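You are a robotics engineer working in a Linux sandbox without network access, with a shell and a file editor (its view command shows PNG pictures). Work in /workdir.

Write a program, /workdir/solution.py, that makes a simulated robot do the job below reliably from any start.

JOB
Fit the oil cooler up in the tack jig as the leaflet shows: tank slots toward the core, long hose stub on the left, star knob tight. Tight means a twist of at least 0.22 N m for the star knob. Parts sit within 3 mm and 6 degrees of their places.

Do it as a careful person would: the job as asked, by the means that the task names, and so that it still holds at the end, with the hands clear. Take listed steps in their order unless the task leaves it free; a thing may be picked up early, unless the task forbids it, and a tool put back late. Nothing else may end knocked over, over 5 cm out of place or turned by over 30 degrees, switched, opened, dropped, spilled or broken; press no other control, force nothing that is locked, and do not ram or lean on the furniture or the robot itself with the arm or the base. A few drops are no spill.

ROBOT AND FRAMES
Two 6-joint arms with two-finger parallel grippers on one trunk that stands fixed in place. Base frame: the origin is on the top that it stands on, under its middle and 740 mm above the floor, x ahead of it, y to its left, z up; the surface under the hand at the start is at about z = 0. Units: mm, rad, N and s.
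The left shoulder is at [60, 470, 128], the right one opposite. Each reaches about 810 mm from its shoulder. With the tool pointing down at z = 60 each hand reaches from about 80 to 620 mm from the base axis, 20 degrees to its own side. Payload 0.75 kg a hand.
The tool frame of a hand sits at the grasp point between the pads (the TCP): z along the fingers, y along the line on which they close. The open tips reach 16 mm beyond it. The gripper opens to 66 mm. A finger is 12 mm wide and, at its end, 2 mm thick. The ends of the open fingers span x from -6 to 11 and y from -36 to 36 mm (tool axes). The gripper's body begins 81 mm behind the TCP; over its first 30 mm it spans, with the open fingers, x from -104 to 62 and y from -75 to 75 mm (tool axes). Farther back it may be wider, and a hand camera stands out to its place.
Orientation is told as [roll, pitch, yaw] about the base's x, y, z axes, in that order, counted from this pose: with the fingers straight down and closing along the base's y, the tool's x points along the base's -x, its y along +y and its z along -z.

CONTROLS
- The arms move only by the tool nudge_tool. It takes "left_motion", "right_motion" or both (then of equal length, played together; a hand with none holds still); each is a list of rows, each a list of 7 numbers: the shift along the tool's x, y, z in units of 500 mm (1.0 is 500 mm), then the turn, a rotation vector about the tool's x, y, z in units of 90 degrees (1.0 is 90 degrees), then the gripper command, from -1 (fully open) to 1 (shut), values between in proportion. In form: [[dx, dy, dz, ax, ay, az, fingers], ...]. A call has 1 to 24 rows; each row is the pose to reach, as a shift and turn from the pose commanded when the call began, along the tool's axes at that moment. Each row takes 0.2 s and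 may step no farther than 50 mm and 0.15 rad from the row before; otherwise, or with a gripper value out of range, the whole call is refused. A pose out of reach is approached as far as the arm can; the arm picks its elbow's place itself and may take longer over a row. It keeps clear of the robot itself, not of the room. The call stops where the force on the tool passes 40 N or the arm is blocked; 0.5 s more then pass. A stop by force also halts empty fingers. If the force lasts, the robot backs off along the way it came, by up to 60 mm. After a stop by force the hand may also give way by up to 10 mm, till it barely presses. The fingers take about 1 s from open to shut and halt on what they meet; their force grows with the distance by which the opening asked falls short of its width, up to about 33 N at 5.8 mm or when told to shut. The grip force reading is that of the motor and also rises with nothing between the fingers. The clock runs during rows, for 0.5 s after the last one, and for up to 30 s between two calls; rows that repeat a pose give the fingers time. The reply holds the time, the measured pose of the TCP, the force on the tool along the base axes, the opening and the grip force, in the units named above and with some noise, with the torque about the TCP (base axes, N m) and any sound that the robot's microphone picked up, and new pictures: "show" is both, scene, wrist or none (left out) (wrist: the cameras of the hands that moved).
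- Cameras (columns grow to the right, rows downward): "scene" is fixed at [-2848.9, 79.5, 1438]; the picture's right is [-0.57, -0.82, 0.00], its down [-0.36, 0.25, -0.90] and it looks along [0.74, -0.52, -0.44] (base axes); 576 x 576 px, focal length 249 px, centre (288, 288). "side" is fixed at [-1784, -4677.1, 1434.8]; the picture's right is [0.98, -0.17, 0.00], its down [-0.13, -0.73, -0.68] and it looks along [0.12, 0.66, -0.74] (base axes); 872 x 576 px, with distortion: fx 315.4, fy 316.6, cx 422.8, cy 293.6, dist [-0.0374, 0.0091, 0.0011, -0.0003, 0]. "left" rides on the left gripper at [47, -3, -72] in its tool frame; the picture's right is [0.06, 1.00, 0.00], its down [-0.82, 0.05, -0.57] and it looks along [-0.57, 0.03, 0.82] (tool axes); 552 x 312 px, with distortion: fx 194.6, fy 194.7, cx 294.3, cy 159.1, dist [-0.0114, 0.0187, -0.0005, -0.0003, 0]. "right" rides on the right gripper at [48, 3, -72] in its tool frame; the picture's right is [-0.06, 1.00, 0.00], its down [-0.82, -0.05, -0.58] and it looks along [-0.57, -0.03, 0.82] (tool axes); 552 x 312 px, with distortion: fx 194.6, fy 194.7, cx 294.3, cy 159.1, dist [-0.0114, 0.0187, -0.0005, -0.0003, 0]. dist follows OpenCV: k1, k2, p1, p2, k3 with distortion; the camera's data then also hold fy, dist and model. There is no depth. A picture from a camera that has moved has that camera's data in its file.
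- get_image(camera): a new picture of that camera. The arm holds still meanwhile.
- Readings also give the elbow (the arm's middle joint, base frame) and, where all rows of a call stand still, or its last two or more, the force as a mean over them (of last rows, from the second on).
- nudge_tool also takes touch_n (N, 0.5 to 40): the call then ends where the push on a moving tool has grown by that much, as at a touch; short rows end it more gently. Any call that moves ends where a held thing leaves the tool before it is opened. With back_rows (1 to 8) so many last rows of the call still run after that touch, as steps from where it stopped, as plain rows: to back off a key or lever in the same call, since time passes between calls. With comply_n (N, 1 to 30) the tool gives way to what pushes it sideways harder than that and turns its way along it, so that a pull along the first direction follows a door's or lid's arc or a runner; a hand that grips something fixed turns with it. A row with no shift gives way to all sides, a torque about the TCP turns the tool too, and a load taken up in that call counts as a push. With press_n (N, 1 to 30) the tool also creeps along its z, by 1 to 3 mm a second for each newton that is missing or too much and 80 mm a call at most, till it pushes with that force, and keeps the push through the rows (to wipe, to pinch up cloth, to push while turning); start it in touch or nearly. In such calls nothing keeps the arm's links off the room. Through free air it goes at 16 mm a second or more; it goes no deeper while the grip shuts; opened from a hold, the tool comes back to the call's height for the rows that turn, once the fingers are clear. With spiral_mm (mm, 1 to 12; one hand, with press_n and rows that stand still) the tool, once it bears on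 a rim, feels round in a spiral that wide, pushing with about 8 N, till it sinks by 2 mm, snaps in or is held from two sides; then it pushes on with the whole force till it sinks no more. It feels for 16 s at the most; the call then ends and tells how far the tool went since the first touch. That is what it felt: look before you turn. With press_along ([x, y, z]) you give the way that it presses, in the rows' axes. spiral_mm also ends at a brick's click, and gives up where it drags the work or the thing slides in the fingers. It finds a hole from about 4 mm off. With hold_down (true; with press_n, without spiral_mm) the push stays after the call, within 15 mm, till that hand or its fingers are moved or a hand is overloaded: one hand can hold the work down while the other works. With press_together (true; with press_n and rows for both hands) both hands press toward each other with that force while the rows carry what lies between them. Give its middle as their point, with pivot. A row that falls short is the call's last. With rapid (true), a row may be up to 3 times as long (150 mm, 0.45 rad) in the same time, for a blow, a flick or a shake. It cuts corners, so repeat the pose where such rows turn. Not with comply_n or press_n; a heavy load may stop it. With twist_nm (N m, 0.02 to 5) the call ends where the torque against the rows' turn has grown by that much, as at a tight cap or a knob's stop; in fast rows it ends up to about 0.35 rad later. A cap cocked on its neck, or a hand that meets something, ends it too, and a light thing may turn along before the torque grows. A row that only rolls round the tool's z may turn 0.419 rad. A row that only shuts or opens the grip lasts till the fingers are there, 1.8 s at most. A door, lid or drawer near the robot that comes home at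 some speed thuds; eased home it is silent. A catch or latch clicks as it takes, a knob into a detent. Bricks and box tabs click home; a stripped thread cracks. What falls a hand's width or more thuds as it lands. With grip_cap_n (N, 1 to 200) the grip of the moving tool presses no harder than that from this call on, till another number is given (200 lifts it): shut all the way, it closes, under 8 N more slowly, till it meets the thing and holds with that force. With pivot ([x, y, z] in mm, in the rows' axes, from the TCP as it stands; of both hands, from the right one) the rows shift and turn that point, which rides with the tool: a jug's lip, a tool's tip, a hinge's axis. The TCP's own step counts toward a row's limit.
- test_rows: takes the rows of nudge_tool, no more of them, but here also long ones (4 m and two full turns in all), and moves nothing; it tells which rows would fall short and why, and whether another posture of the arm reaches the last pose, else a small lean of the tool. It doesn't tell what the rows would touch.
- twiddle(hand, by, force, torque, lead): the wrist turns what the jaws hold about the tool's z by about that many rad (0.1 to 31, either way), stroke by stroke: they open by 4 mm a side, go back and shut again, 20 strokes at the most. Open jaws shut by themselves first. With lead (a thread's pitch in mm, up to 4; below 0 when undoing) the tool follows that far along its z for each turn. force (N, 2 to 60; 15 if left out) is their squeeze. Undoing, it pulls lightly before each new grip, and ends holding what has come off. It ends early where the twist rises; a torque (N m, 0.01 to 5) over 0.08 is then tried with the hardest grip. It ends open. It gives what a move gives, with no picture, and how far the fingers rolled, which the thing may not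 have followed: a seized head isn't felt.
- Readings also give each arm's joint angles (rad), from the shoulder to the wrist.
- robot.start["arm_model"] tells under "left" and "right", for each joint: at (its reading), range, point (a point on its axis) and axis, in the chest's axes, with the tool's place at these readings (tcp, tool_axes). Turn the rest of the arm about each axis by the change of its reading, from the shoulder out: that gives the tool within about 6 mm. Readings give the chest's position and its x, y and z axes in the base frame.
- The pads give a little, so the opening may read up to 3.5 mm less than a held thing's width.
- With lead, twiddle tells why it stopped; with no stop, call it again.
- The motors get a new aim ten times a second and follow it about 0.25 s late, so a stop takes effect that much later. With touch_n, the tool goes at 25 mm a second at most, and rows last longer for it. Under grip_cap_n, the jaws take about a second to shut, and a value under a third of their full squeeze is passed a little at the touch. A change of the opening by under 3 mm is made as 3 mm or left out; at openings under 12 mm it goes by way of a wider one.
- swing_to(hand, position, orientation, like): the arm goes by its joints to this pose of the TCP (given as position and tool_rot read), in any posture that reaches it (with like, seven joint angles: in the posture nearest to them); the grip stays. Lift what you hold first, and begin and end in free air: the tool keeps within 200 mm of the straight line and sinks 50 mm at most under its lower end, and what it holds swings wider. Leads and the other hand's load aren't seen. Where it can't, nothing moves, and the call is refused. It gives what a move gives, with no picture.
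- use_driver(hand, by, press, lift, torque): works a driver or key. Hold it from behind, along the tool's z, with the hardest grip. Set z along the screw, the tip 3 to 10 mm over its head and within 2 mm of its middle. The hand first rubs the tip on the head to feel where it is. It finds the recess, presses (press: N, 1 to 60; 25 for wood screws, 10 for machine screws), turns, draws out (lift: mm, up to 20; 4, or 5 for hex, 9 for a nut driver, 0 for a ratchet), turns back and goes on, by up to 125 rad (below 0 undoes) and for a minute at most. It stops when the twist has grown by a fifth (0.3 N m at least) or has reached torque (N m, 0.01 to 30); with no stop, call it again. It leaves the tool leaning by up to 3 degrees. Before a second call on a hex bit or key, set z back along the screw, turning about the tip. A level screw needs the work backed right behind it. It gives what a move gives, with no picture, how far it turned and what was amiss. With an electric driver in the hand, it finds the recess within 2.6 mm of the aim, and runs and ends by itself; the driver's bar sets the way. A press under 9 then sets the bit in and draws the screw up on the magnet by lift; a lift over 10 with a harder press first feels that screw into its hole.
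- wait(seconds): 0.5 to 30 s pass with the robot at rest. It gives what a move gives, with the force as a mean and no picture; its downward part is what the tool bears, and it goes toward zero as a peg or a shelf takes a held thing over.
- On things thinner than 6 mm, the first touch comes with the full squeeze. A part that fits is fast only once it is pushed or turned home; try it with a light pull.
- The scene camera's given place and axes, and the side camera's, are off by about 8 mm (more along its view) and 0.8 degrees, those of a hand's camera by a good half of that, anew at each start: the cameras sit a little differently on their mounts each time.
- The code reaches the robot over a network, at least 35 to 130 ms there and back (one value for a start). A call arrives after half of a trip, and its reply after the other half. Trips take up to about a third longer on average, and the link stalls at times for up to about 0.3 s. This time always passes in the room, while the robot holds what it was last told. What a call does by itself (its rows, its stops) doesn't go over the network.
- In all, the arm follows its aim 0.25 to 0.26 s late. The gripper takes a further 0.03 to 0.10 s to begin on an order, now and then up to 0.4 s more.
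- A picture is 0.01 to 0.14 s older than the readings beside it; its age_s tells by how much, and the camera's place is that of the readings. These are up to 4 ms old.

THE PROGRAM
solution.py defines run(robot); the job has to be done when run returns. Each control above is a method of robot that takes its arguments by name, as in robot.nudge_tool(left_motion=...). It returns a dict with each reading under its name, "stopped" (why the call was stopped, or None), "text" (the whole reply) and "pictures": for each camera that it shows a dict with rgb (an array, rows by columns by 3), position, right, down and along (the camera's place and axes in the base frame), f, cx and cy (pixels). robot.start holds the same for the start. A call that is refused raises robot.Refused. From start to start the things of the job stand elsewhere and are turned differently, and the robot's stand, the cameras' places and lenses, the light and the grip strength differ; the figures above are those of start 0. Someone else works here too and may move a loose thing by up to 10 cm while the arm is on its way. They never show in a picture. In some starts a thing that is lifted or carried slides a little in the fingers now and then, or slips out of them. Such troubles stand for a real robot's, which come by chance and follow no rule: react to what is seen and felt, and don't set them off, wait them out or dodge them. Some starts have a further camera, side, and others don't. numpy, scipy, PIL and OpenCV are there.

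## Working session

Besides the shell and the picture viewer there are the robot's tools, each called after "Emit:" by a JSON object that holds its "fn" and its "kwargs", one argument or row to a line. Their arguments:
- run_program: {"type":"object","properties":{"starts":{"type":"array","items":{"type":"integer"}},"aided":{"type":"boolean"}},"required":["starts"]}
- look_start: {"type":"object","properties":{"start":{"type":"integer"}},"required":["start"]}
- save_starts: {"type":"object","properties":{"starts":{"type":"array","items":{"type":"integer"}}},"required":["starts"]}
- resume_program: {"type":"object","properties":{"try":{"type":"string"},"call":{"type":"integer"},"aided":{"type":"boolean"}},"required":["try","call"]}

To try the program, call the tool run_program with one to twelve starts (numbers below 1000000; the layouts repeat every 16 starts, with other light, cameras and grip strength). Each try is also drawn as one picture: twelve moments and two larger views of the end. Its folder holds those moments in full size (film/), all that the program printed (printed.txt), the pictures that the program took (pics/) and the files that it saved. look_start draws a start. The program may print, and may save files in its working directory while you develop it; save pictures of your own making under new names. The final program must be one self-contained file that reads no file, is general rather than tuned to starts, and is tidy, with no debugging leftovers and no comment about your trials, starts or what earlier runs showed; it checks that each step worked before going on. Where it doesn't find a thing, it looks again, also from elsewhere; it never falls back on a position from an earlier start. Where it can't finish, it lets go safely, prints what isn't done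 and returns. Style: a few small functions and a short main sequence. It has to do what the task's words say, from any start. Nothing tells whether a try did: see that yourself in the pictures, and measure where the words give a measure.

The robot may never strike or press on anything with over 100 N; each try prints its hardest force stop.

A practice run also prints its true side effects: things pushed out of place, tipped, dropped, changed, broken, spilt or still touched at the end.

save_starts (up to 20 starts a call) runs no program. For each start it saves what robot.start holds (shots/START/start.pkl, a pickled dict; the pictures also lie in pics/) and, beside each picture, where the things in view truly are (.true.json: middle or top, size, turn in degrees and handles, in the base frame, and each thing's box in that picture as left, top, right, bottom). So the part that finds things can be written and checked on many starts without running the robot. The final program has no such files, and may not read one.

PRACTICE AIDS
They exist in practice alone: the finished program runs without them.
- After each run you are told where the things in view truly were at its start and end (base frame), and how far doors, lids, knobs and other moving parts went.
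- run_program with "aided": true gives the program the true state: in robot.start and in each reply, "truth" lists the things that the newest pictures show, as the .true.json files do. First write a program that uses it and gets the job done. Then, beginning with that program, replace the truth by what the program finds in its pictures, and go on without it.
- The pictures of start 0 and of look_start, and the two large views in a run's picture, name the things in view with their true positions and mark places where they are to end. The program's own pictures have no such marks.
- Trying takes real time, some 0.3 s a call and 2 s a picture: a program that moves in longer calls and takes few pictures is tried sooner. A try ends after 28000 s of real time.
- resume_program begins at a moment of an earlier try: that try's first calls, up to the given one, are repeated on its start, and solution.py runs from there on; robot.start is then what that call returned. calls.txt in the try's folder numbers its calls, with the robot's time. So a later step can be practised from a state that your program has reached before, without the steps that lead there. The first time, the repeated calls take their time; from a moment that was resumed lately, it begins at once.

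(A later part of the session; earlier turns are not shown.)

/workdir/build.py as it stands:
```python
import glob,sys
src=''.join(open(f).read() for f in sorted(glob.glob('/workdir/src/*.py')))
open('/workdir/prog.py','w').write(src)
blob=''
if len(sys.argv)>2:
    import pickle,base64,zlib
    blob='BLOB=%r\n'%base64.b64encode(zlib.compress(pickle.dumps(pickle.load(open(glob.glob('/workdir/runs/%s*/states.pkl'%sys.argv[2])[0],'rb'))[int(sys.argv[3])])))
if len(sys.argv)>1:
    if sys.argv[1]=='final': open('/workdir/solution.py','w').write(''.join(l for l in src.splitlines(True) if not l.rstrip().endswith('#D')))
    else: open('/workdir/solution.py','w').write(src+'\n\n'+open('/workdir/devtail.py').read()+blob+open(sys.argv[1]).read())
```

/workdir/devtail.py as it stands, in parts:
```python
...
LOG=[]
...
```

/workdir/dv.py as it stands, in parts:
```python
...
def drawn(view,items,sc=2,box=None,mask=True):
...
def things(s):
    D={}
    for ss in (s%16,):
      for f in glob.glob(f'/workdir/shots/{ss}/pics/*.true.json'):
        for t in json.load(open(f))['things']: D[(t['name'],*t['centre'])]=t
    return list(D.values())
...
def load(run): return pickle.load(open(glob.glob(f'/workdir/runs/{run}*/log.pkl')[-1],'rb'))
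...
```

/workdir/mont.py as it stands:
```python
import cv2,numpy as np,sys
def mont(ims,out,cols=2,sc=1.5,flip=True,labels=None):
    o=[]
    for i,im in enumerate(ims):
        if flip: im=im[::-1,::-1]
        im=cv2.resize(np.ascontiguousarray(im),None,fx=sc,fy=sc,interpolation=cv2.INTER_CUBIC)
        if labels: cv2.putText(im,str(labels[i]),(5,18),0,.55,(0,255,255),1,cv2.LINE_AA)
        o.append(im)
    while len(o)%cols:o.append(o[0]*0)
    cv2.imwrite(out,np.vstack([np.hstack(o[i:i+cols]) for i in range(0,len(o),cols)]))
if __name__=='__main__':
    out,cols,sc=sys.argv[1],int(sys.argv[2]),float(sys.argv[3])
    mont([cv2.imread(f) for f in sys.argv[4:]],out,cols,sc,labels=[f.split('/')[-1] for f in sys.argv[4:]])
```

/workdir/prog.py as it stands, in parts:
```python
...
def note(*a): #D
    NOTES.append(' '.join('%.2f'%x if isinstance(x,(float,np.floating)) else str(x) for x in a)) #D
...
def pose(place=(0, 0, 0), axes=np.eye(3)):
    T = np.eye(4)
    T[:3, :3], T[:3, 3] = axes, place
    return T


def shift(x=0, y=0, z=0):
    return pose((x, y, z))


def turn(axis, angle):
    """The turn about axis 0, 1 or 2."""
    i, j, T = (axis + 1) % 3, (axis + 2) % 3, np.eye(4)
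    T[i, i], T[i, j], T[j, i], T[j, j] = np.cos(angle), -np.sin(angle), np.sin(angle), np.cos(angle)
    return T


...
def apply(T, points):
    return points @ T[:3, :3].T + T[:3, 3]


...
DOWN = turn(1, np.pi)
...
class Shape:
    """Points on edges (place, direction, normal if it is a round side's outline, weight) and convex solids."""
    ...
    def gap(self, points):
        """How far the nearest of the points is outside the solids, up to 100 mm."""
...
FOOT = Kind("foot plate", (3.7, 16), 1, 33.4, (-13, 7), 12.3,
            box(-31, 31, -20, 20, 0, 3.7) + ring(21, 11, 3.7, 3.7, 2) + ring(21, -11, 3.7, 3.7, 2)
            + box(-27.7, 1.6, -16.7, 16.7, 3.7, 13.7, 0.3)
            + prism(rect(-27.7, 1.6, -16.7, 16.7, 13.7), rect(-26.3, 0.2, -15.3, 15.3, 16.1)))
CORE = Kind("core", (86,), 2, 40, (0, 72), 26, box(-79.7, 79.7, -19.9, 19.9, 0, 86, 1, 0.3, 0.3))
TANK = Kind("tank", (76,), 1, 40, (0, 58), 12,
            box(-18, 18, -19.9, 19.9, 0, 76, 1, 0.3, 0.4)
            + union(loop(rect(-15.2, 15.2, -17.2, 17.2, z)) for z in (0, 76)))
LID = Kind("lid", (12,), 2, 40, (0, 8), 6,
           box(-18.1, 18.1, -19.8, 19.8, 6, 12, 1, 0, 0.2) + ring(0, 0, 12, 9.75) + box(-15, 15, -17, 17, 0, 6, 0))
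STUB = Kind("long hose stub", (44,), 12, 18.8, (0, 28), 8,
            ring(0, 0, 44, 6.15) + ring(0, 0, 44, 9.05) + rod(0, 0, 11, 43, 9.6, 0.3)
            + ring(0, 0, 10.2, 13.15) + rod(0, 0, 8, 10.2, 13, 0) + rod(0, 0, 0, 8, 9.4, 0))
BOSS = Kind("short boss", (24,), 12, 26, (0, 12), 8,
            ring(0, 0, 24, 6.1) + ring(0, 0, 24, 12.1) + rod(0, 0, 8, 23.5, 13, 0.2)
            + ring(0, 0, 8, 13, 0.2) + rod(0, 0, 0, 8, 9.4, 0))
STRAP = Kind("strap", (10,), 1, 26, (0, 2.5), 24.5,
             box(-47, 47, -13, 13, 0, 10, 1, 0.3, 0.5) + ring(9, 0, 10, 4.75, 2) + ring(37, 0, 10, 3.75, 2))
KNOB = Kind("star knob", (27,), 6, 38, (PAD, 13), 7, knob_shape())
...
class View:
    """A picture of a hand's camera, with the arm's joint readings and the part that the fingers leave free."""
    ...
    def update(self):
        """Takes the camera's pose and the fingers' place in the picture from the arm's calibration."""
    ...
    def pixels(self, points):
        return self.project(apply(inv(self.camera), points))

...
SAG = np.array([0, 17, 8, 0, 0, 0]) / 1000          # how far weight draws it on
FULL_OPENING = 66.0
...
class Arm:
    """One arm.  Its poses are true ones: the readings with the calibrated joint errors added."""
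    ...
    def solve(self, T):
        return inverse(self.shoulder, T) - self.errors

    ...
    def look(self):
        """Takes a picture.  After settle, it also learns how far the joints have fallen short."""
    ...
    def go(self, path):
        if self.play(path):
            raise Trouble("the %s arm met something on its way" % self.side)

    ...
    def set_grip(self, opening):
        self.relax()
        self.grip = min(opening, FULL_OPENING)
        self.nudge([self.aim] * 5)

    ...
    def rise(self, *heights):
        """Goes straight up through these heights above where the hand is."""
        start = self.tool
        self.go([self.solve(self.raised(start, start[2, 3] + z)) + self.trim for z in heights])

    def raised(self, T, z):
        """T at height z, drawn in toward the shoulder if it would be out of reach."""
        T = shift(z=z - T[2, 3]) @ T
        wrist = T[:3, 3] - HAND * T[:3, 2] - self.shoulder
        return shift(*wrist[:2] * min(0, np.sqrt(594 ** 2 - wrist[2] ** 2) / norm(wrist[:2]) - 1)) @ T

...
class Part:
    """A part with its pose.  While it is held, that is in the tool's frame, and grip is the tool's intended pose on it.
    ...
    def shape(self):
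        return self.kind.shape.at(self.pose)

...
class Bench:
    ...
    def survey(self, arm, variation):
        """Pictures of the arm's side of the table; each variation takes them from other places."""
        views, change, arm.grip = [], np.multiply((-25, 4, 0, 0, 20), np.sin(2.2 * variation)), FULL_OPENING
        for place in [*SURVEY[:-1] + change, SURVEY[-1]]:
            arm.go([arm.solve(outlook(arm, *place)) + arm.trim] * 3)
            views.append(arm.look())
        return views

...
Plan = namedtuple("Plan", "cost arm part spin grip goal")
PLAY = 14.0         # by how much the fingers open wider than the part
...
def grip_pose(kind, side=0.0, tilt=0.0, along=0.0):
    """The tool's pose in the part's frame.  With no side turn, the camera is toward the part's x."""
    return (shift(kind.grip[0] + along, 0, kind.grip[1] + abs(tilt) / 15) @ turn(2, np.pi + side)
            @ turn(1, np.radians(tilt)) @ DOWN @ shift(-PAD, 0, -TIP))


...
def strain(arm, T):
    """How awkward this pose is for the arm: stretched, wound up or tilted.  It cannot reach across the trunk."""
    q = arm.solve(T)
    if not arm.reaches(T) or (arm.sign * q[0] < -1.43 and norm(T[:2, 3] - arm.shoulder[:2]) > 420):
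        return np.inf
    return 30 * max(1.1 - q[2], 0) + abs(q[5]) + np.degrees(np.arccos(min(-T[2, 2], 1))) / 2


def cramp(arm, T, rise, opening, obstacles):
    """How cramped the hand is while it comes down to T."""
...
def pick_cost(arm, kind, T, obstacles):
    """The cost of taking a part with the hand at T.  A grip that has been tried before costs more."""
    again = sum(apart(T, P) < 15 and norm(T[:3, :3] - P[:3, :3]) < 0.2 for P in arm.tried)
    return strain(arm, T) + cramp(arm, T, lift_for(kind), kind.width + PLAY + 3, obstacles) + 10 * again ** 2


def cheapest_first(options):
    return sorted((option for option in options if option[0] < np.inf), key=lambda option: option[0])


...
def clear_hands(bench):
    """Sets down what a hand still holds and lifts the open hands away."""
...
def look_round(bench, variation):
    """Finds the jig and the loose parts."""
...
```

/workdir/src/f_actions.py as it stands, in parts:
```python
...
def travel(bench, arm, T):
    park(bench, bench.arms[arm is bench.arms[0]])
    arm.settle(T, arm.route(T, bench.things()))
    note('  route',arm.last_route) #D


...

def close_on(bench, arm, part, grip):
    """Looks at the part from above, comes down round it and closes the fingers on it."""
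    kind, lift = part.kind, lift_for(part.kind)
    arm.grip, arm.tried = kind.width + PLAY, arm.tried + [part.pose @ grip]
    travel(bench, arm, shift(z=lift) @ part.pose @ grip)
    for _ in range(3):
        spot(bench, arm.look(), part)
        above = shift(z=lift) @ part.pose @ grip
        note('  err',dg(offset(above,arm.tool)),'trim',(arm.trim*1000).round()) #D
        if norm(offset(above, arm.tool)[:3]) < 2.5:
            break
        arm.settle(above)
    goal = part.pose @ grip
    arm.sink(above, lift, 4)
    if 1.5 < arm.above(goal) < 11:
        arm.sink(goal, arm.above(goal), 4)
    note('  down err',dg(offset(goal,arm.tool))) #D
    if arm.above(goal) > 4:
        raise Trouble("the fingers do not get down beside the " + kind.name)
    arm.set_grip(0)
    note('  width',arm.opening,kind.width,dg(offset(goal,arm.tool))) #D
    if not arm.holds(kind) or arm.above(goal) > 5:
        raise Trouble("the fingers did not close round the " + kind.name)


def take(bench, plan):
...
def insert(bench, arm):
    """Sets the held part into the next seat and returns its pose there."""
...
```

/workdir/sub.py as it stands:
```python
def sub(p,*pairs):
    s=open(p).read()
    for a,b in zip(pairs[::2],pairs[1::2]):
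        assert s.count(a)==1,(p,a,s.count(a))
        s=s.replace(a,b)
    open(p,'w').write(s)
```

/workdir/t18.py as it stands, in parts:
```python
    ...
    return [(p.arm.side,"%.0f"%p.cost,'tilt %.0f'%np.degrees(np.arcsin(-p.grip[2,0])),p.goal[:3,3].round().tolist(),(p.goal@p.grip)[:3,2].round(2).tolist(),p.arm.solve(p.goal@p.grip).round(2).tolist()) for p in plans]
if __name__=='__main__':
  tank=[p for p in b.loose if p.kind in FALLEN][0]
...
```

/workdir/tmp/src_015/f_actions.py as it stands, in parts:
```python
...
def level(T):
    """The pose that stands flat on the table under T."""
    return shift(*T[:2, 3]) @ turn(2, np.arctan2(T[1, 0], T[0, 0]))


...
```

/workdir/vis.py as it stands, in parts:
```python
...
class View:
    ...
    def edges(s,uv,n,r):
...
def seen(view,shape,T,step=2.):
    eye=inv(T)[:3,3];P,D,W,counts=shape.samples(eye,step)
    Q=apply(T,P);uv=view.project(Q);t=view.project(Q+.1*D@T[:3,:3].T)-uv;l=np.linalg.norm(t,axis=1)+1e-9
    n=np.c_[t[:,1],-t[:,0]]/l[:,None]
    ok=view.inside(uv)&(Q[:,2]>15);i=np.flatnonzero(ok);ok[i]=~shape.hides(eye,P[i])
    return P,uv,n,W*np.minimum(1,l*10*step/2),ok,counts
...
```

View /workdir/tmp/m.png

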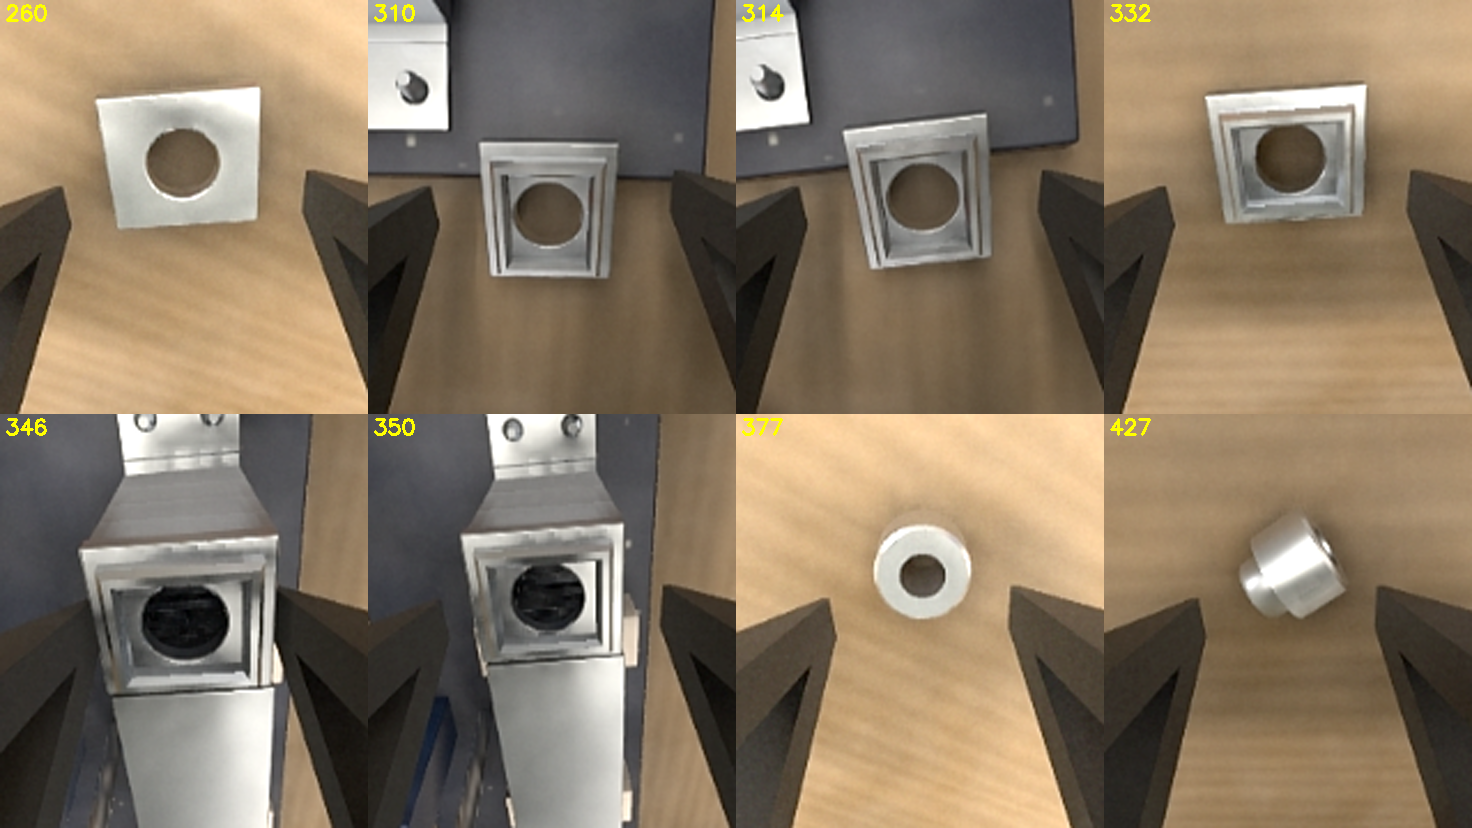

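```bash
cd /workdir && export OMP_NUM_THREADS=1 OPENBLAS_NUM_THREADS=1 && cat > tmp/ed.py <<'EOF'
import sys;sys.path.insert(0,'/workdir')
from sub import sub
sub('src/f_actions.py','''def close_on(bench''','''def look_closely(bench, place, height):
    """Pictures of a place on the table from three sides, as low as there is room above this height."""
    arm, views, obstacles = min(bench.arms, key=lambda arm: norm(arm.shoulder - place[:3, 3])), [], bench.things()
    x, y, _ = place[:3, 3] - arm.shoulder
    for yaw in np.arctan2(y, x) + np.array([-1.9, 0, 1.9]):
        for z in height + np.array([55, 95, 135]):
            T, arm.grip = arm.raised(place @ turn(2, yaw) @ shift(-30) @ DOWN, z), FULL_OPENING
            if strain(arm, T) < np.inf and cramp(arm, T, 10, FULL_OPENING, obstacles) < 3:
                travel(bench, arm, T)
                views.append(arm.look())
                break
    return views


def close_on(bench''')
EOF
python3 tmp/ed.py; cat > x_drop.py <<'EOF'
# practice: scatter the parts by hand, then photograph them
def all_truth():
    D={}
    for n,k,o in LOG[MARK[0]:]:
        for t in o.get('truth') or []:
            if 'fin' in t['name'] or 'bar' in t['name'] or t['name'] in('tack jig','leaflet','brazing fixture','graphite block'): continue
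            key=next((q for q in D if q[0]==t['name'] and norm(np.subtract(q[1:],t['centre']))<15),(t['name'],*t['centre']));D[key]=t
    return list(D.values())
MARK=[0]
def scatter(b,rng,only=None):
    for part in list(b.loose):
        kind=part.kind
        if only and kind not in only: continue
        obstacles=b.things(part)
        sides=max(kind.turns,2)
        picks=cheapest_first((pick_cost(arm,kind,part.pose@g,obstacles),arm,g) for arm in b.arms for k in range(sides) for t in ((0,) if kind is CORE else (-40,40,-28,28)) for g in [grip_pose(kind,2*np.pi*k/sides,t)])
        for cost,arm,g in picks[:6]:
            sign=np.sign(g[0,2]) or 1
            ang=np.radians(rng.uniform(65,95));h=rng.uniform(25,50)
            if kind is CORE: R=[turn(0,s*np.radians(38)) for s in(1,-1)];h=15
            else: R=[turn(1,sign*ang)]
            mid=shift(z=kind.levels[-1]/2)
            goals=[shift(z=h+(12 if kind is CORE else 0))@part.pose@shift(dx,dy)@mid@turn(2,k*np.pi/4)@r@inv(mid) for k in range(8) for r in R for dx in(-40,0,40) for dy in (-40,0,40)]
            goals=cheapest_first((strain(arm,T@g)+3*cramp(arm,T@g,60,kind.width+PLAY,obstacles)+300/max(obstacles.gap(apply(T@mid,np.zeros((1,3)))*(1,1,0)+(0,0,5)),1)+.1*max(T[0,3]-500,0),T) for T in goals)
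            if not goals: continue
            try:
                take(b,Plan(0,arm,part,np.eye(4),g,None));travel(b,arm,goals[0][1]@inv(part.pose))
                arm.load=None;arm.set_grip(66);arm.rise(20,50)
                part.pose=level(shift(*(goals[0][1]@mid)[:2,3]));b.loose.append(part)
            except Trouble as e: note('TROUBLE',e);clear_hands(b)
            break
    clear_hands(b)
@dev
def run(robot):
    b=Bench(robot);look_round(b,0);rng=np.random.default_rng(int(abs(b.loose[0].pose[0,3])*1000))
    scatter(b,rng)
    MARK[0]=len(LOG);views=[v for a in b.arms for v in b.survey(a,0)]
    T=all_truth();data=[]
    b.loose=[Part(TANK if t['centre'][2]>30 else BOSS,shift(*t['centre'][:2])) for t in T]
    for t in T:
        try:
            n=len(LOG);vs=look_closely(b,shift(*(np.array(t['centre'][:2])+[2,0]+rng.normal(size=2)*2)),{'small core':86,'slotted tank':60}.get(t['name'],30))
            data.append((t,vs));note('T',t['name'],t['centre'],t['yaw'],t['tilt'],len(vs))
        except Trouble as e: note('TROUBLE',e)
    clear_hands(b)
    pack=lambda v:{**{k:x for k,x in v.__dict__.items() if k not in('arm','edge_maps')},'side':v.arm.side,'image':v.image.astype(np.float16)}
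    pickle.dump(dict(jig=b.jig,leaflet=(b.leaflet.edges,b.leaflet.solids),arms=[(a.errors,a.mount) for a in b.arms],survey=[pack(v) for v in views],close=[(t,[pack(v) for v in vs]) for t,vs in data]),open('fallen.pkl','wb'))
    print([(t['name'][-5:],t['tilt']) for t in T])
EOF
python3 build.py x_drop.py; python3 -c "
from dv import *
print(load('033_start106')[200][2]['truth'][:2])"
```

```text
[{'name': 'small core', 'centre': [457.0, 308.0, 20.0], 'size': [160.0, 40.0, 86.0], 'yaw': 18.0, 'tilt': 90, 'foot_top_z': [0.0, 40.0]}, {'name': 'hold-down strap', 'centre': [460.0, -49.0, 5.0], 'size': [26.0, 94.0, 10.0], 'yaw': 126.0, 'tilt': 0, 'foot_top_z': [0.0, 10.0]}]
```

Emit:
{"fn": "run_program", "kwargs": {
  "starts": [4,13],
  "aided": true
}}

```text
start 4: the program ran to its end; ended at 7 s after 5 calls; force stops 0; side effects: none; picture: runs/034_start4/film.png
truly, at the start (base frame, mm): small core middle [407.0, 500.0, 43.0], turned 116.0 degrees; hold-down strap middle [225.0, -187.0, 5.0], turned -150.0 degrees; foot plate middle [352.0, 264.0, 8.0], turned 25.0 degrees; slotted tank middle [214.0, 391.0, 38.0], turned -110.0 degrees; tank lid middle [493.0, 164.0, 6.0], turned -8.0 degrees; slotted tank middle [399.0, -279.0, 38.0], turned -163.0 degrees; tank lid middle [371.0, -176.0, 6.0], turned 29.0 degrees; short threaded boss middle [457.0, -254.0, 12.0], turned -3.0 degrees; star knob middle [259.0, -337.0, 14.0], turned 7.0 degrees; tack jig middle [271.0, 50.0, 61.0], turned -90.0 degrees; leaflet middle [698.0, 11.0, 133.0], turned -87.0 degrees
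truly, at the end (base frame, mm): small core middle [407.0, 500.0, 43.0], turned 116.0 degrees; hold-down strap middle [225.0, -187.0, 5.0], turned -150.0 degrees; foot plate middle [352.0, 264.0, 8.0], turned 25.0 degrees; slotted tank middle [214.0, 391.0, 38.0], turned -110.0 degrees; tank lid middle [493.0, 164.0, 6.0], turned -8.0 degrees; foot plate middle [152.0, -304.0, 8.0], turned -115.0 degrees; slotted tank middle [399.0, -279.0, 38.0], turned -163.0 degrees; tank lid middle [371.0, -176.0, 6.0], turned 29.0 degrees; long hose stub middle [164.0, 205.0, 22.0], turned 121.0 degrees; short threaded boss middle [457.0, -254.0, 12.0], turned -3.0 degrees; star knob middle [259.0, -337.0, 14.0], turned 7.0 degrees; tack jig middle [271.0, 50.0, 61.0], turned -90.0 degrees; leaflet middle [698.0, 11.0, 133.0], turned -87.0 degrees
Traceback (most recent call last):
  File "solution.py", line 1371, in run
    try: f(Spy(robot))
         ~^^^^^^^^^^^^
  File "solution.py", line 1427, in run
    b=Bench(robot);look_round(b,0);rng=np.random.default_rng(int(abs(b.loose[0].pose[0,3])*1000))
                   ~~~~~~~~~~^^^^^
  File "solution.py", line 1254, in look_round
    views = [view for arm in bench.arms for view in bench.survey(arm, variation)]
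                                                    ~~~~~~~~~~~~^^^^^^^^^^^^^^^^
  File "solution.py", line 709, in survey
    arm.go([arm.solve(outlook(arm, *place)) + arm.trim] * 3)
    ~~~~~~^^^^^^^^^^^^^^^^^^^^^^^^^^^^^^^^^^^^^^^^^^^^^^^^^^
  File "solution.py", line 553, in go
    if self.play(path):
       ~~~~~~~~~^^^^^^
  File "solution.py", line 547, in play
    stopped = self.nudge(poses[first:first + 24], **options)
  File "solution.py", line 531, in nudge
    raise Trouble("the %s arm does not reach far enough" % self.side)
<run_path>.Trouble: the left arm does not reach far enough
t 6.7 calls 6 cpu 1

start 13: the program ran to its end; ended at 7 s after 5 calls; force stops 0; side effects: none; picture: runs/034_start13/film.png
truly, at the start (base frame, mm): small core middle [383.0, 350.0, 43.0], turned 177.0 degrees; hold-down strap middle [429.0, -98.0, 5.0], turned -164.0 degrees; slotted tank middle [282.0, 261.0, 38.0], turned -51.0 degrees; tank lid middle [486.0, 189.0, 6.0], turned 128.0 degrees; foot plate middle [339.0, -257.0, 8.0], turned 2.0 degrees; slotted tank middle [456.0, -312.0, 38.0], turned -79.0 degrees; tank lid middle [390.0, 52.0, 6.0], turned -84.0 degrees; short threaded boss middle [310.0, -186.0, 12.0], turned 22.0 degrees; star knob middle [378.0, -354.0, 14.0], turned -76.0 degrees; tack jig middle [271.0, 50.0, 61.0], turned -90.0 degrees; leaflet middle [688.0, 94.0, 133.0], turned -79.0 degrees
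truly, at the end (base frame, mm): small core middle [383.0, 350.0, 43.0], turned 177.0 degrees; hold-down strap middle [429.0, -98.0, 5.0], turned -164.0 degrees; slotted tank middle [282.0, 261.0, 38.0], turned -51.0 degrees; tank lid middle [486.0, 189.0, 6.0], turned 128.0 degrees; foot plate middle [339.0, -257.0, 8.0], turned 2.0 degrees; slotted tank middle [456.0, -312.0, 38.0], turned -79.0 degrees; tank lid middle [390.0, 52.0, 6.0], turned -84.0 degrees; long hose stub middle [89.0, 167.0, 22.0], turned -105.0 degrees; short threaded boss middle [310.0, -186.0, 12.0], turned 22.0 degrees; star knob middle [378.0, -354.0, 14.0], turned -76.0 degrees; tack jig middle [271.0, 50.0, 61.0], turned -90.0 degrees; leaflet middle [688.0, 94.0, 133.0], turned -79.0 degrees
Traceback (most recent call last):
  File "solution.py", line 1371, in run
    try: f(Spy(robot))
         ~^^^^^^^^^^^^
  File "solution.py", line 1427, in run
    b=Bench(robot);look_round(b,0);rng=np.random.default_rng(int(abs(b.loose[0].pose[0,3])*1000))
                   ~~~~~~~~~~^^^^^
  File "solution.py", line 1254, in look_round
    views = [view for arm in bench.arms for view in bench.survey(arm, variation)]
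                                                    ~~~~~~~~~~~~^^^^^^^^^^^^^^^^
  File "solution.py", line 709, in survey
    arm.go([arm.solve(outlook(arm, *place)) + arm.trim] * 3)
    ~~~~~~^^^^^^^^^^^^^^^^^^^^^^^^^^^^^^^^^^^^^^^^^^^^^^^^^^
  File "solution.py", line 553, in go
    if self.play(path):
       ~~~~~~~~~^^^^^^
  File "solution.py", line 547, in play
    stopped = self.nudge(poses[first:first + 24], **options)
  File "solution.py", line 531, in nudge
    raise Trouble("the %s arm does not reach far enough" % self.side)
<run_path>.Trouble: the left arm does not reach far enough
t 7.2 calls 6 cpu 1
```

```bash
cd /workdir && sed -i 's/b=Bench(robot);look_round/b=Bench(robot);clear_hands(b);look_round/' x_drop.py && python3 build.py x_drop.py
```

```text
(no output)
```

Emit:
{"fn": "run_program", "kwargs": {
  "starts": [4,13],
  "aided": true
}}

```text
start 4: the program ran to its end; ended at 697 s after 331 calls; force stops 0; side effects: none; picture: runs/035_start4/film.png
truly, at the start (base frame, mm): small core middle [407.0, 500.0, 43.0], turned 116.0 degrees; hold-down strap middle [225.0, -187.0, 5.0], turned -150.0 degrees; foot plate middle [352.0, 264.0, 8.0], turned 25.0 degrees; slotted tank middle [214.0, 391.0, 38.0], turned -110.0 degrees; tank lid middle [493.0, 164.0, 6.0], turned -8.0 degrees; slotted tank middle [399.0, -279.0, 38.0], turned -163.0 degrees; tank lid middle [371.0, -176.0, 6.0], turned 29.0 degrees; short threaded boss middle [457.0, -254.0, 12.0], turned -3.0 degrees; star knob middle [259.0, -337.0, 14.0], turned 7.0 degrees; tack jig middle [271.0, 50.0, 61.0], turned -90.0 degrees; leaflet middle [698.0, 11.0, 133.0], turned -87.0 degrees
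truly, at the end (base frame, mm): small core middle [408.0, 522.0, 43.0], turned -110.0 degrees; hold-down strap middle [227.0, -184.0, 5.0], turned -155.0 degrees; foot plate middle [391.0, 279.0, 8.0], turned -65.0 degrees; slotted tank middle [154.0, 292.0, 38.0], turned -46.0 degrees; tank lid middle [444.0, 110.0, 6.0], turned 82.0 degrees; foot plate middle [116.0, -232.0, 8.0], turned -31.0 degrees; slotted tank middle [407.0, -321.0, 18.0], turned -63.0 degrees; tank lid middle [358.0, -197.0, 6.0], turned -17.0 degrees; long hose stub middle [184.0, 171.0, 16.0], turned 144.0 degrees; short threaded boss middle [485.0, -213.0, 13.0], turned 155.0 degrees; star knob middle [255.0, -355.0, 15.0], turned 60.0 degrees; wide fin middle [247.0, -495.0, 5.0], turned -90.0 degrees; wide fin middle [332.0, -495.0, 5.0], turned -90.0 degrees; narrow fin middle [407.0, -495.0, 5.0], turned -90.0 degrees; long bar middle [460.0, -495.0, 5.0], turned -90.0 degrees; long bar middle [505.0, -495.0, 5.0], turned -90.0 degrees
[(' core', 0), ('strap', 0), ('plate', 0), (' tank', 0), ('k lid', 0), ('plate', 180), (' tank', 90), ('k lid', 0), (' knob', 59), (' stub', 75), (' boss', 90)]
t 696.7 calls 332 cpu 79

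start 13: the program ran to its end; ended at 674 s after 308 calls; force stops 0; side effects: none; picture: runs/035_start13/film.png
truly, at the start (base frame, mm): small core middle [383.0, 350.0, 43.0], turned 177.0 degrees; hold-down strap middle [429.0, -98.0, 5.0], turned -164.0 degrees; slotted tank middle [282.0, 261.0, 38.0], turned -51.0 degrees; tank lid middle [486.0, 189.0, 6.0], turned 128.0 degrees; foot plate middle [339.0, -257.0, 8.0], turned 2.0 degrees; slotted tank middle [456.0, -312.0, 38.0], turned -79.0 degrees; tank lid middle [390.0, 52.0, 6.0], turned -84.0 degrees; short threaded boss middle [310.0, -186.0, 12.0], turned 22.0 degrees; star knob middle [378.0, -354.0, 14.0], turned -76.0 degrees; tack jig middle [271.0, 50.0, 61.0], turned -90.0 degrees; leaflet middle [688.0, 94.0, 133.0], turned -79.0 degrees
truly, at the end (base frame, mm): small core middle [437.0, 371.0, 43.0], turned -140.0 degrees; hold-down strap middle [446.0, -7.0, 5.0], turned 17.0 degrees; foot plate middle [220.0, 411.0, 8.0], turned -177.0 degrees; slotted tank middle [265.0, 293.0, 18.0], turned -6.0 degrees; tank lid middle [523.0, 145.0, 6.0], turned -53.0 degrees; foot plate middle [219.0, -225.0, 8.0], turned 153.0 degrees; slotted tank middle [495.0, -305.0, 18.0], turned 48.0 degrees; tank lid middle [433.0, 72.0, 6.0], turned 121.0 degrees; long hose stub middle [125.0, 151.0, 12.0], turned -119.0 degrees; short threaded boss middle [230.0, -189.0, 12.0], turned 27.0 degrees; star knob middle [362.0, -398.0, 15.0], turned -43.0 degrees; wide fin middle [247.0, -495.0, 5.0], turned -90.0 degrees; wide fin middle [332.0, -495.0, 5.0], turned -90.0 degrees; narrow fin middle [408.0, -495.0, 5.0], turned -91.0 degrees; long bar middle [460.0, -495.0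, 5.0], turned -90.0 degrees; long bar middle [505.0, -495.0, 5.0], turned -90.0 degrees
[(' core', 0), ('k lid', 0), ('plate', 0), (' tank', 90), ('k lid', 0), (' knob', 59), ('strap', 0), ('plate', 0), (' tank', 90), (' stub', 96), (' boss', 0)]
t 673.6 calls 309 cpu 75
```

```bash
cd /workdir && python3 - <<'EOF'
from sub import sub
sub('x_drop.py','''ang=np.radians(rng.uniform(65,95));h=rng.uniform(25,50)''','''ang=np.radians(rng.uniform(105,128));h=rng.uniform(45,70)''',
'''(-40,40,-28,28)''','''(-48,48,-40,40)''',
'''        obstacles=b.things(part)
''','''        obstacles=b.things(part)
        if kind is CORE:
            opts=[]
            for arm,s,f in product(b.arms,(1,-1),(0,np.pi)):
                path=[part.pose@shift(0,s*y,-max(0,-y)*.3+4)@grip_pose(CORE,np.pi/2+f) for y in np.linspace(40,-45,8)]
                opts.append((sum(strain(arm,P) for P in path)+300/max(obstacles.gap(apply(part.pose@shift(0,-s*65,-66),CORE.shape.edges[:,:3]*(1,2.5,1))*(1,1,0)+(0,0,5)),1),arm,path))
            for _,arm,path in cheapest_first(opts)[:1]:
                arm.grip=0;travel(b,arm,shift(z=30)@path[0]);arm.go([arm.solve(P)+arm.trim for P in path]);arm.rise(20,50);arm.set_grip(66)
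            continue
''','''if only and kind not in only: continue''','''if kind in (TANK,STRAP): continue''')
EOF
python3 build.py x_drop.py
```

```text
(no output)
```

Emit:
{"fn": "run_program", "kwargs": {
  "starts": [21,24,44,46],
  "aided": true
}}

```text
start 21: the program ran to its end; ended at 592 s after 275 calls; force stops 0; side effects: none; picture: runs/036_start21/film.png
truly, at the start (base frame, mm): small core middle [526.0, 297.0, 43.0], turned -60.0 degrees; hold-down strap middle [505.0, 30.0, 5.0], turned -80.0 degrees; foot plate middle [402.0, 116.0, 8.0], turned 31.0 degrees; slotted tank middle [405.0, 264.0, 38.0], turned -96.0 degrees; slotted tank middle [464.0, -271.0, 38.0], turned 71.0 degrees; long hose stub middle [252.0, 379.0, 22.0], turned 111.0 degrees; star knob middle [365.0, -333.0, 14.0], turned -93.0 degrees; short bar middle [355.0, -685.0, 5.0], turned 0.0 degrees; graphite block middle [423.0, -730.0, 5.0], turned -90.0 degrees; narrow fin middle [407.0, -495.0, 5.0], turned -90.0 degrees; short bar middle [355.0, -775.0, 5.0], turned 0.0 degrees; pressure bar middle [496.0, -730.0, 5.0], turned -90.0 degrees; wide fin middle [332.0, -495.0, 5.0], turned -90.0 degrees; brazing fixture middle [260.0, -730.0, 47.0], turned -90.0 degrees; long bar middle [460.0, -495.0, 5.0], turned -90.0 degrees; tack jig middle [271.0, 50.0, 61.0], turned -90.0 degrees
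truly, at the end (base frame, mm): small core middle [588.0, 325.0, 43.0], turned -57.0 degrees; foot plate middle [417.0, 58.0, 8.0], turned -33.0 degrees; slotted tank middle [405.0, 264.0, 38.0], turned -96.0 degrees; tank lid middle [283.0, 435.0, 6.0], turned -151.0 degrees; slotted tank middle [464.0, -271.0, 38.0], turned 71.0 degrees; long hose stub middle [246.0, 418.0, 12.0], turned -18.0 degrees; short threaded boss middle [177.0, -272.0, 12.0], turned -135.0 degrees; star knob middle [341.0, -364.0, 15.0], turned 151.0 degrees; wide fin middle [247.0, -495.0, 5.0], turned -90.0 degrees; wide fin middle [332.0, -495.0, 5.0], turned -90.0 degrees; narrow fin middle [407.0, -495.0, 5.0], turned -90.0 degrees; long bar middle [460.0, -495.0, 5.0], turned -90.0 degrees; long bar middle [505.0, -495.0, 5.0], turned -90.0 degrees; brazing fixture middle [260.0, -730.0, 47.0], turned -90.0 degrees
[(' core', 0), ('strap', 0), ('plate', 180), (' tank', 0), ('plate', 180), (' tank', 0), (' stub', 96), (' boss', 0), (' knob', 60), ('k lid', 0), ('k lid', 180)]
t 592.1 calls 276 cpu 65

start 24: the program ran to its end; ended at 528 s after 250 calls; force stops 0; side effects: none; picture: runs/036_start24/film.png
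truly, at the start (base frame, mm): small core middle [508.0, 405.0, 43.0], turned 88.0 degrees; hold-down strap middle [239.0, -150.0, 5.0], turned 103.0 degrees; foot plate middle [89.0, 198.0, 8.0], turned -113.0 degrees; slotted tank middle [366.0, 259.0, 38.0], turned 137.0 degrees; tank lid middle [402.0, 379.0, 6.0], turned -147.0 degrees; foot plate middle [390.0, -219.0, 8.0], turned 12.0 degrees; slotted tank middle [276.0, -278.0, 38.0], turned 47.0 degrees; tank lid middle [462.0, -12.0, 6.0], turned -82.0 degrees; long hose stub middle [257.0, 279.0, 22.0], turned 123.0 degrees; short threaded boss middle [158.0, -336.0, 12.0], turned -44.0 degrees; star knob middle [367.0, -324.0, 14.0], turned -170.0 degrees; tack jig middle [271.0, 50.0, 61.0], turned -90.0 degrees; leaflet middle [671.0, -42.0, 133.0], turned -109.0 degrees
truly, at the end (base frame, mm): small core middle [585.0, 399.0, 43.0], turned 89.0 degrees; hold-down strap middle [239.0, -150.0, 5.0], turned 103.0 degrees; foot plate middle [-33.0, 195.0, 8.0], turned -120.0 degrees; slotted tank middle [366.0, 259.0, 38.0], turned 137.0 degrees; tank lid middle [402.0, 379.0, 6.0], turned -147.0 degrees; foot plate middle [390.0, -219.0, 8.0], turned 12.0 degrees; slotted tank middle [276.0, -278.0, 38.0], turned 47.0 degrees; tank lid middle [478.0, 26.0, 6.0], turned 7.0 degrees; long hose stub middle [244.0, 329.0, 12.0], turned 158.0 degrees; short threaded boss middle [158.0, -336.0, 12.0], turned -44.0 degrees; star knob middle [421.0, -343.0, 15.0], turned -155.0 degrees; wide fin middle [247.0, -495.0, 5.0], turned -90.0 degrees; wide fin middle [332.0, -495.0, 5.0], turned -90.0 degrees; narrow fin middle [407.0, -495.0, 5.0], turned -90.0 degrees; long bar middle [460.0, -495.0,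 5.0], turned -90.0 degrees; short bar middle [355.0, -685.0, 5.0], turned 0.0 degrees
[(' core', 0), ('strap', 0), ('plate', 180), (' tank', 0), ('k lid', 0), ('plate', 0), (' tank', 0), ('k lid', 180), (' stub', 96), (' boss', 0), (' knob', 60)]
t 528.3 calls 251 cpu 63

start 44: the program ran to its end; ended at 620 s after 280 calls; force stops 0; side effects: none; picture: runs/036_start44/film.png
truly, at the start (base frame, mm): small core middle [557.0, 333.0, 43.0], turned -3.0 degrees; hold-down strap middle [323.0, -206.0, 5.0], turned 65.0 degrees; foot plate middle [515.0, 137.0, 8.0], turned 114.0 degrees; slotted tank middle [404.0, 401.0, 38.0], turned 134.0 degrees; tank lid middle [347.0, 262.0, 6.0], turned -87.0 degrees; foot plate middle [306.0, -356.0, 8.0], turned 3.0 degrees; slotted tank middle [450.0, -290.0, 38.0], turned -35.0 degrees; tank lid middle [382.0, -126.0, 6.0], turned 28.0 degrees; star knob middle [417.0, -200.0, 14.0], turned 59.0 degrees; tack jig middle [271.0, 50.0, 61.0], turned -90.0 degrees; leaflet middle [719.0, 5.0, 133.0], turned -94.0 degrees
truly, at the end (base frame, mm): hold-down strap middle [323.0, -206.0, 5.0], turned 65.0 degrees; foot plate middle [486.0, 150.0, 8.0], turned 71.0 degrees; foot plate middle [315.0, -343.0, 8.0], turned 69.0 degrees; slotted tank middle [450.0, -290.0, 38.0], turned -35.0 degrees; long hose stub middle [84.0, 334.0, 12.0], turned -89.0 degrees; short threaded boss middle [91.0, -248.0, 13.0], turned -93.0 degrees; star knob middle [420.0, -140.0, 14.0], turned -102.0 degrees; wide fin middle [247.0, -495.0, 5.0], turned -90.0 degrees; wide fin middle [332.0, -494.0, 5.0], turned -90.0 degrees; narrow fin middle [407.0, -495.0, 5.0], turned -90.0 degrees; long bar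 middle [460.0, -495.0, 5.0], turned -90.0 degrees; long bar middle [505.0, -495.0, 5.0], turned -90.0 degrees; brazing fixture middle [260.0, -730.0, 47.0], turned -90.0 degrees; graphite block middle [423.0, -730.0, 5.0], turned -90.0 degrees
[(' core', 0), ('strap', 0), ('plate', 180), ('plate', 0), (' tank', 0), ('k lid', 180), (' knob', 180), (' tank', 0), ('k lid', 180), (' stub', 96), (' boss', 91)]
t 619.7 calls 281 cpu 63

start 46: the program ran to its end; ended at 549 s after 249 calls; force stops 0; side effects: none; picture: runs/036_start46/film.png
truly, at the start (base frame, mm): small core middle [527.0, 447.0, 43.0], turned 136.0 degrees; hold-down strap middle [385.0, -4.0, 5.0], turned 160.0 degrees; foot plate middle [110.0, 31.0, 8.0], turned -116.0 degrees; slotted tank middle [292.0, 249.0, 38.0], turned 4.0 degrees; tank lid middle [446.0, 140.0, 6.0], turned -159.0 degrees; foot plate middle [488.0, -72.0, 8.0], turned 47.0 degrees; slotted tank middle [336.0, -215.0, 38.0], turned 39.0 degrees; tank lid middle [422.0, -195.0, 6.0], turned 62.0 degrees; long hose stub middle [150.0, 184.0, 22.0], turned 173.0 degrees; star knob middle [306.0, -292.0, 14.0], turned -173.0 degrees; tack jig middle [271.0, 50.0, 61.0], turned -90.0 degrees; leaflet middle [690.0, 24.0, 133.0], turned -91.0 degrees
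truly, at the end (base frame, mm): small core middle [575.0, 489.0, 43.0], turned 148.0 degrees; hold-down strap middle [385.0, -4.0, 5.0], turned 160.0 degrees; foot plate middle [47.0, 71.0, 8.0], turned 21.0 degrees; slotted tank middle [292.0, 249.0, 38.0], turned 4.0 degrees; tank lid middle [455.0, 154.0, 6.0], turned 65.0 degrees; foot plate middle [488.0, -72.0, 8.0], turned 47.0 degrees; slotted tank middle [336.0, -215.0, 38.0], turned 39.0 degrees; tank lid middle [422.0, -195.0, 6.0], turned 62.0 degrees; long hose stub middle [161.0, 221.0, 22.0], turned -15.0 degrees; star knob middle [292.0, -414.0, 15.0], turned -24.0 degrees; wide fin middle [246.0, -496.0, 5.0], turned -89.0 degrees; wide fin middle [332.0, -495.0, 5.0], turned -90.0 degrees; narrow fin middle [407.0, -495.0, 5.0], turned -90.0 degrees; long bar middle [460.0, -495.0, 5.0], turned -90.0 degrees; long bar middle [505.0, -495.0, 5.0], turned -90.0 degrees; brazing fixture middle [260.0, -730.0, 47.0], turned -90.0 degrees
[(' core', 0), ('strap', 0), ('plate', 0), (' tank', 0), ('plate', 0), (' tank', 0), ('k lid', 0), (' stub', 0), (' boss', 91), (' knob', 59), ('k lid', 180)]
t 549.4 calls 250 cpu 63
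```

```bash
cd /workdir && export OMP_NUM_THREADS=1 OPENBLAS_NUM_THREADS=1 && cat > fd.py <<'EOF'
# the fallen-part data
from dv import *
def dataset(run):
    d=pickle.load(open(run+'/fallen.pkl','rb'));b=Bench.__new__(Bench);b.arms=[]
    for side,(e,m) in zip(('left','right'),d['arms']):
        a=Arm.__new__(Arm);a.side=side;a.sign=1 if side=='left' else -1;a.shoulder=np.array([60.,470*a.sign,128]);a.errors,a.mount=e,m;a.tried=[];a.load=None;a.trim=-SAG;b.arms.append(a)
    def un(x):
        v=View.__new__(View);v.__dict__.update(x);v.image=x['image'].astype(np.float32);v.arm=b.arms[x['side']=='right'];return v
    b.jig,b.leaflet,b.loose,b.fitted=d['jig'],Shape(*d['leaflet']),[],[]
    J=shift(248,50) if b.jig[0,3]>225 else shift(198,100)
    for t,_ in d['close']: t['c']=apply(b.jig@inv(J),np.array([t['centre']]))[0]
    return b,[un(v) for v in d['survey']],[(t,[un(v) for v in vs]) for t,vs in d['close']]
RUNS=sorted(glob.glob('/workdir/runs/*/fallen.pkl'));RUNS=[r[:-11] for r in RUNS]
KIND={'small core':CORE,'hold-down strap':STRAP,'foot plate':FOOT,'slotted tank':TANK,'tank lid':LID,'long hose stub':STUB,'short threaded boss':BOSS,'star knob':KNOB}
def patch(v,c,items=(),sc=3,r=42):
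    u=v.pixels(c[None])[0].round().astype(int);im=drawn(v,items,sc,None,False);im=cv2.copyMakeBorder(im,r*sc,r*sc,r*sc,r*sc,cv2.BORDER_CONSTANT)
    u=u.clip(0,(551,311));return im[u[1]*sc:(u[1]+2*r)*sc,u[0]*sc:(u[0]+2*r)*sc].copy()
if __name__=='__main__':
    rows=[];seen=set()
    for run in RUNS:
        b,sv,cl=dataset(run)
        print(run[-11:],[(t['name'][-4:],t['tilt'],len(vs)) for t,vs in cl if len(vs)<3])
        for t,vs in cl:
            key=(t['name'],t['tilt']//5)
            if t['tilt']>10 and key not in seen and len(vs)==3 and 'tank' not in t['name'][-4:]:
                seen.add(key);im=np.hstack([patch(v,t['c']) for v in vs]);cv2.putText(im,'%s %d'%(t['name'],t['tilt']),(5,20),0,.6,(0,255,255),2);rows.append(im)
    rows+=[rows[0]*0]*(len(rows)%2);cv2.imwrite('tmp/m.png',np.vstack([np.hstack(rows[i:i+2]) for i in range(0,len(rows),2)]))
EOF
python3 fd.py
```

```text
035_start13 []
/035_start4 []
036_start21 []
036_start24 []
036_start44 []
036_start46 [('late', 0, 0)]
```

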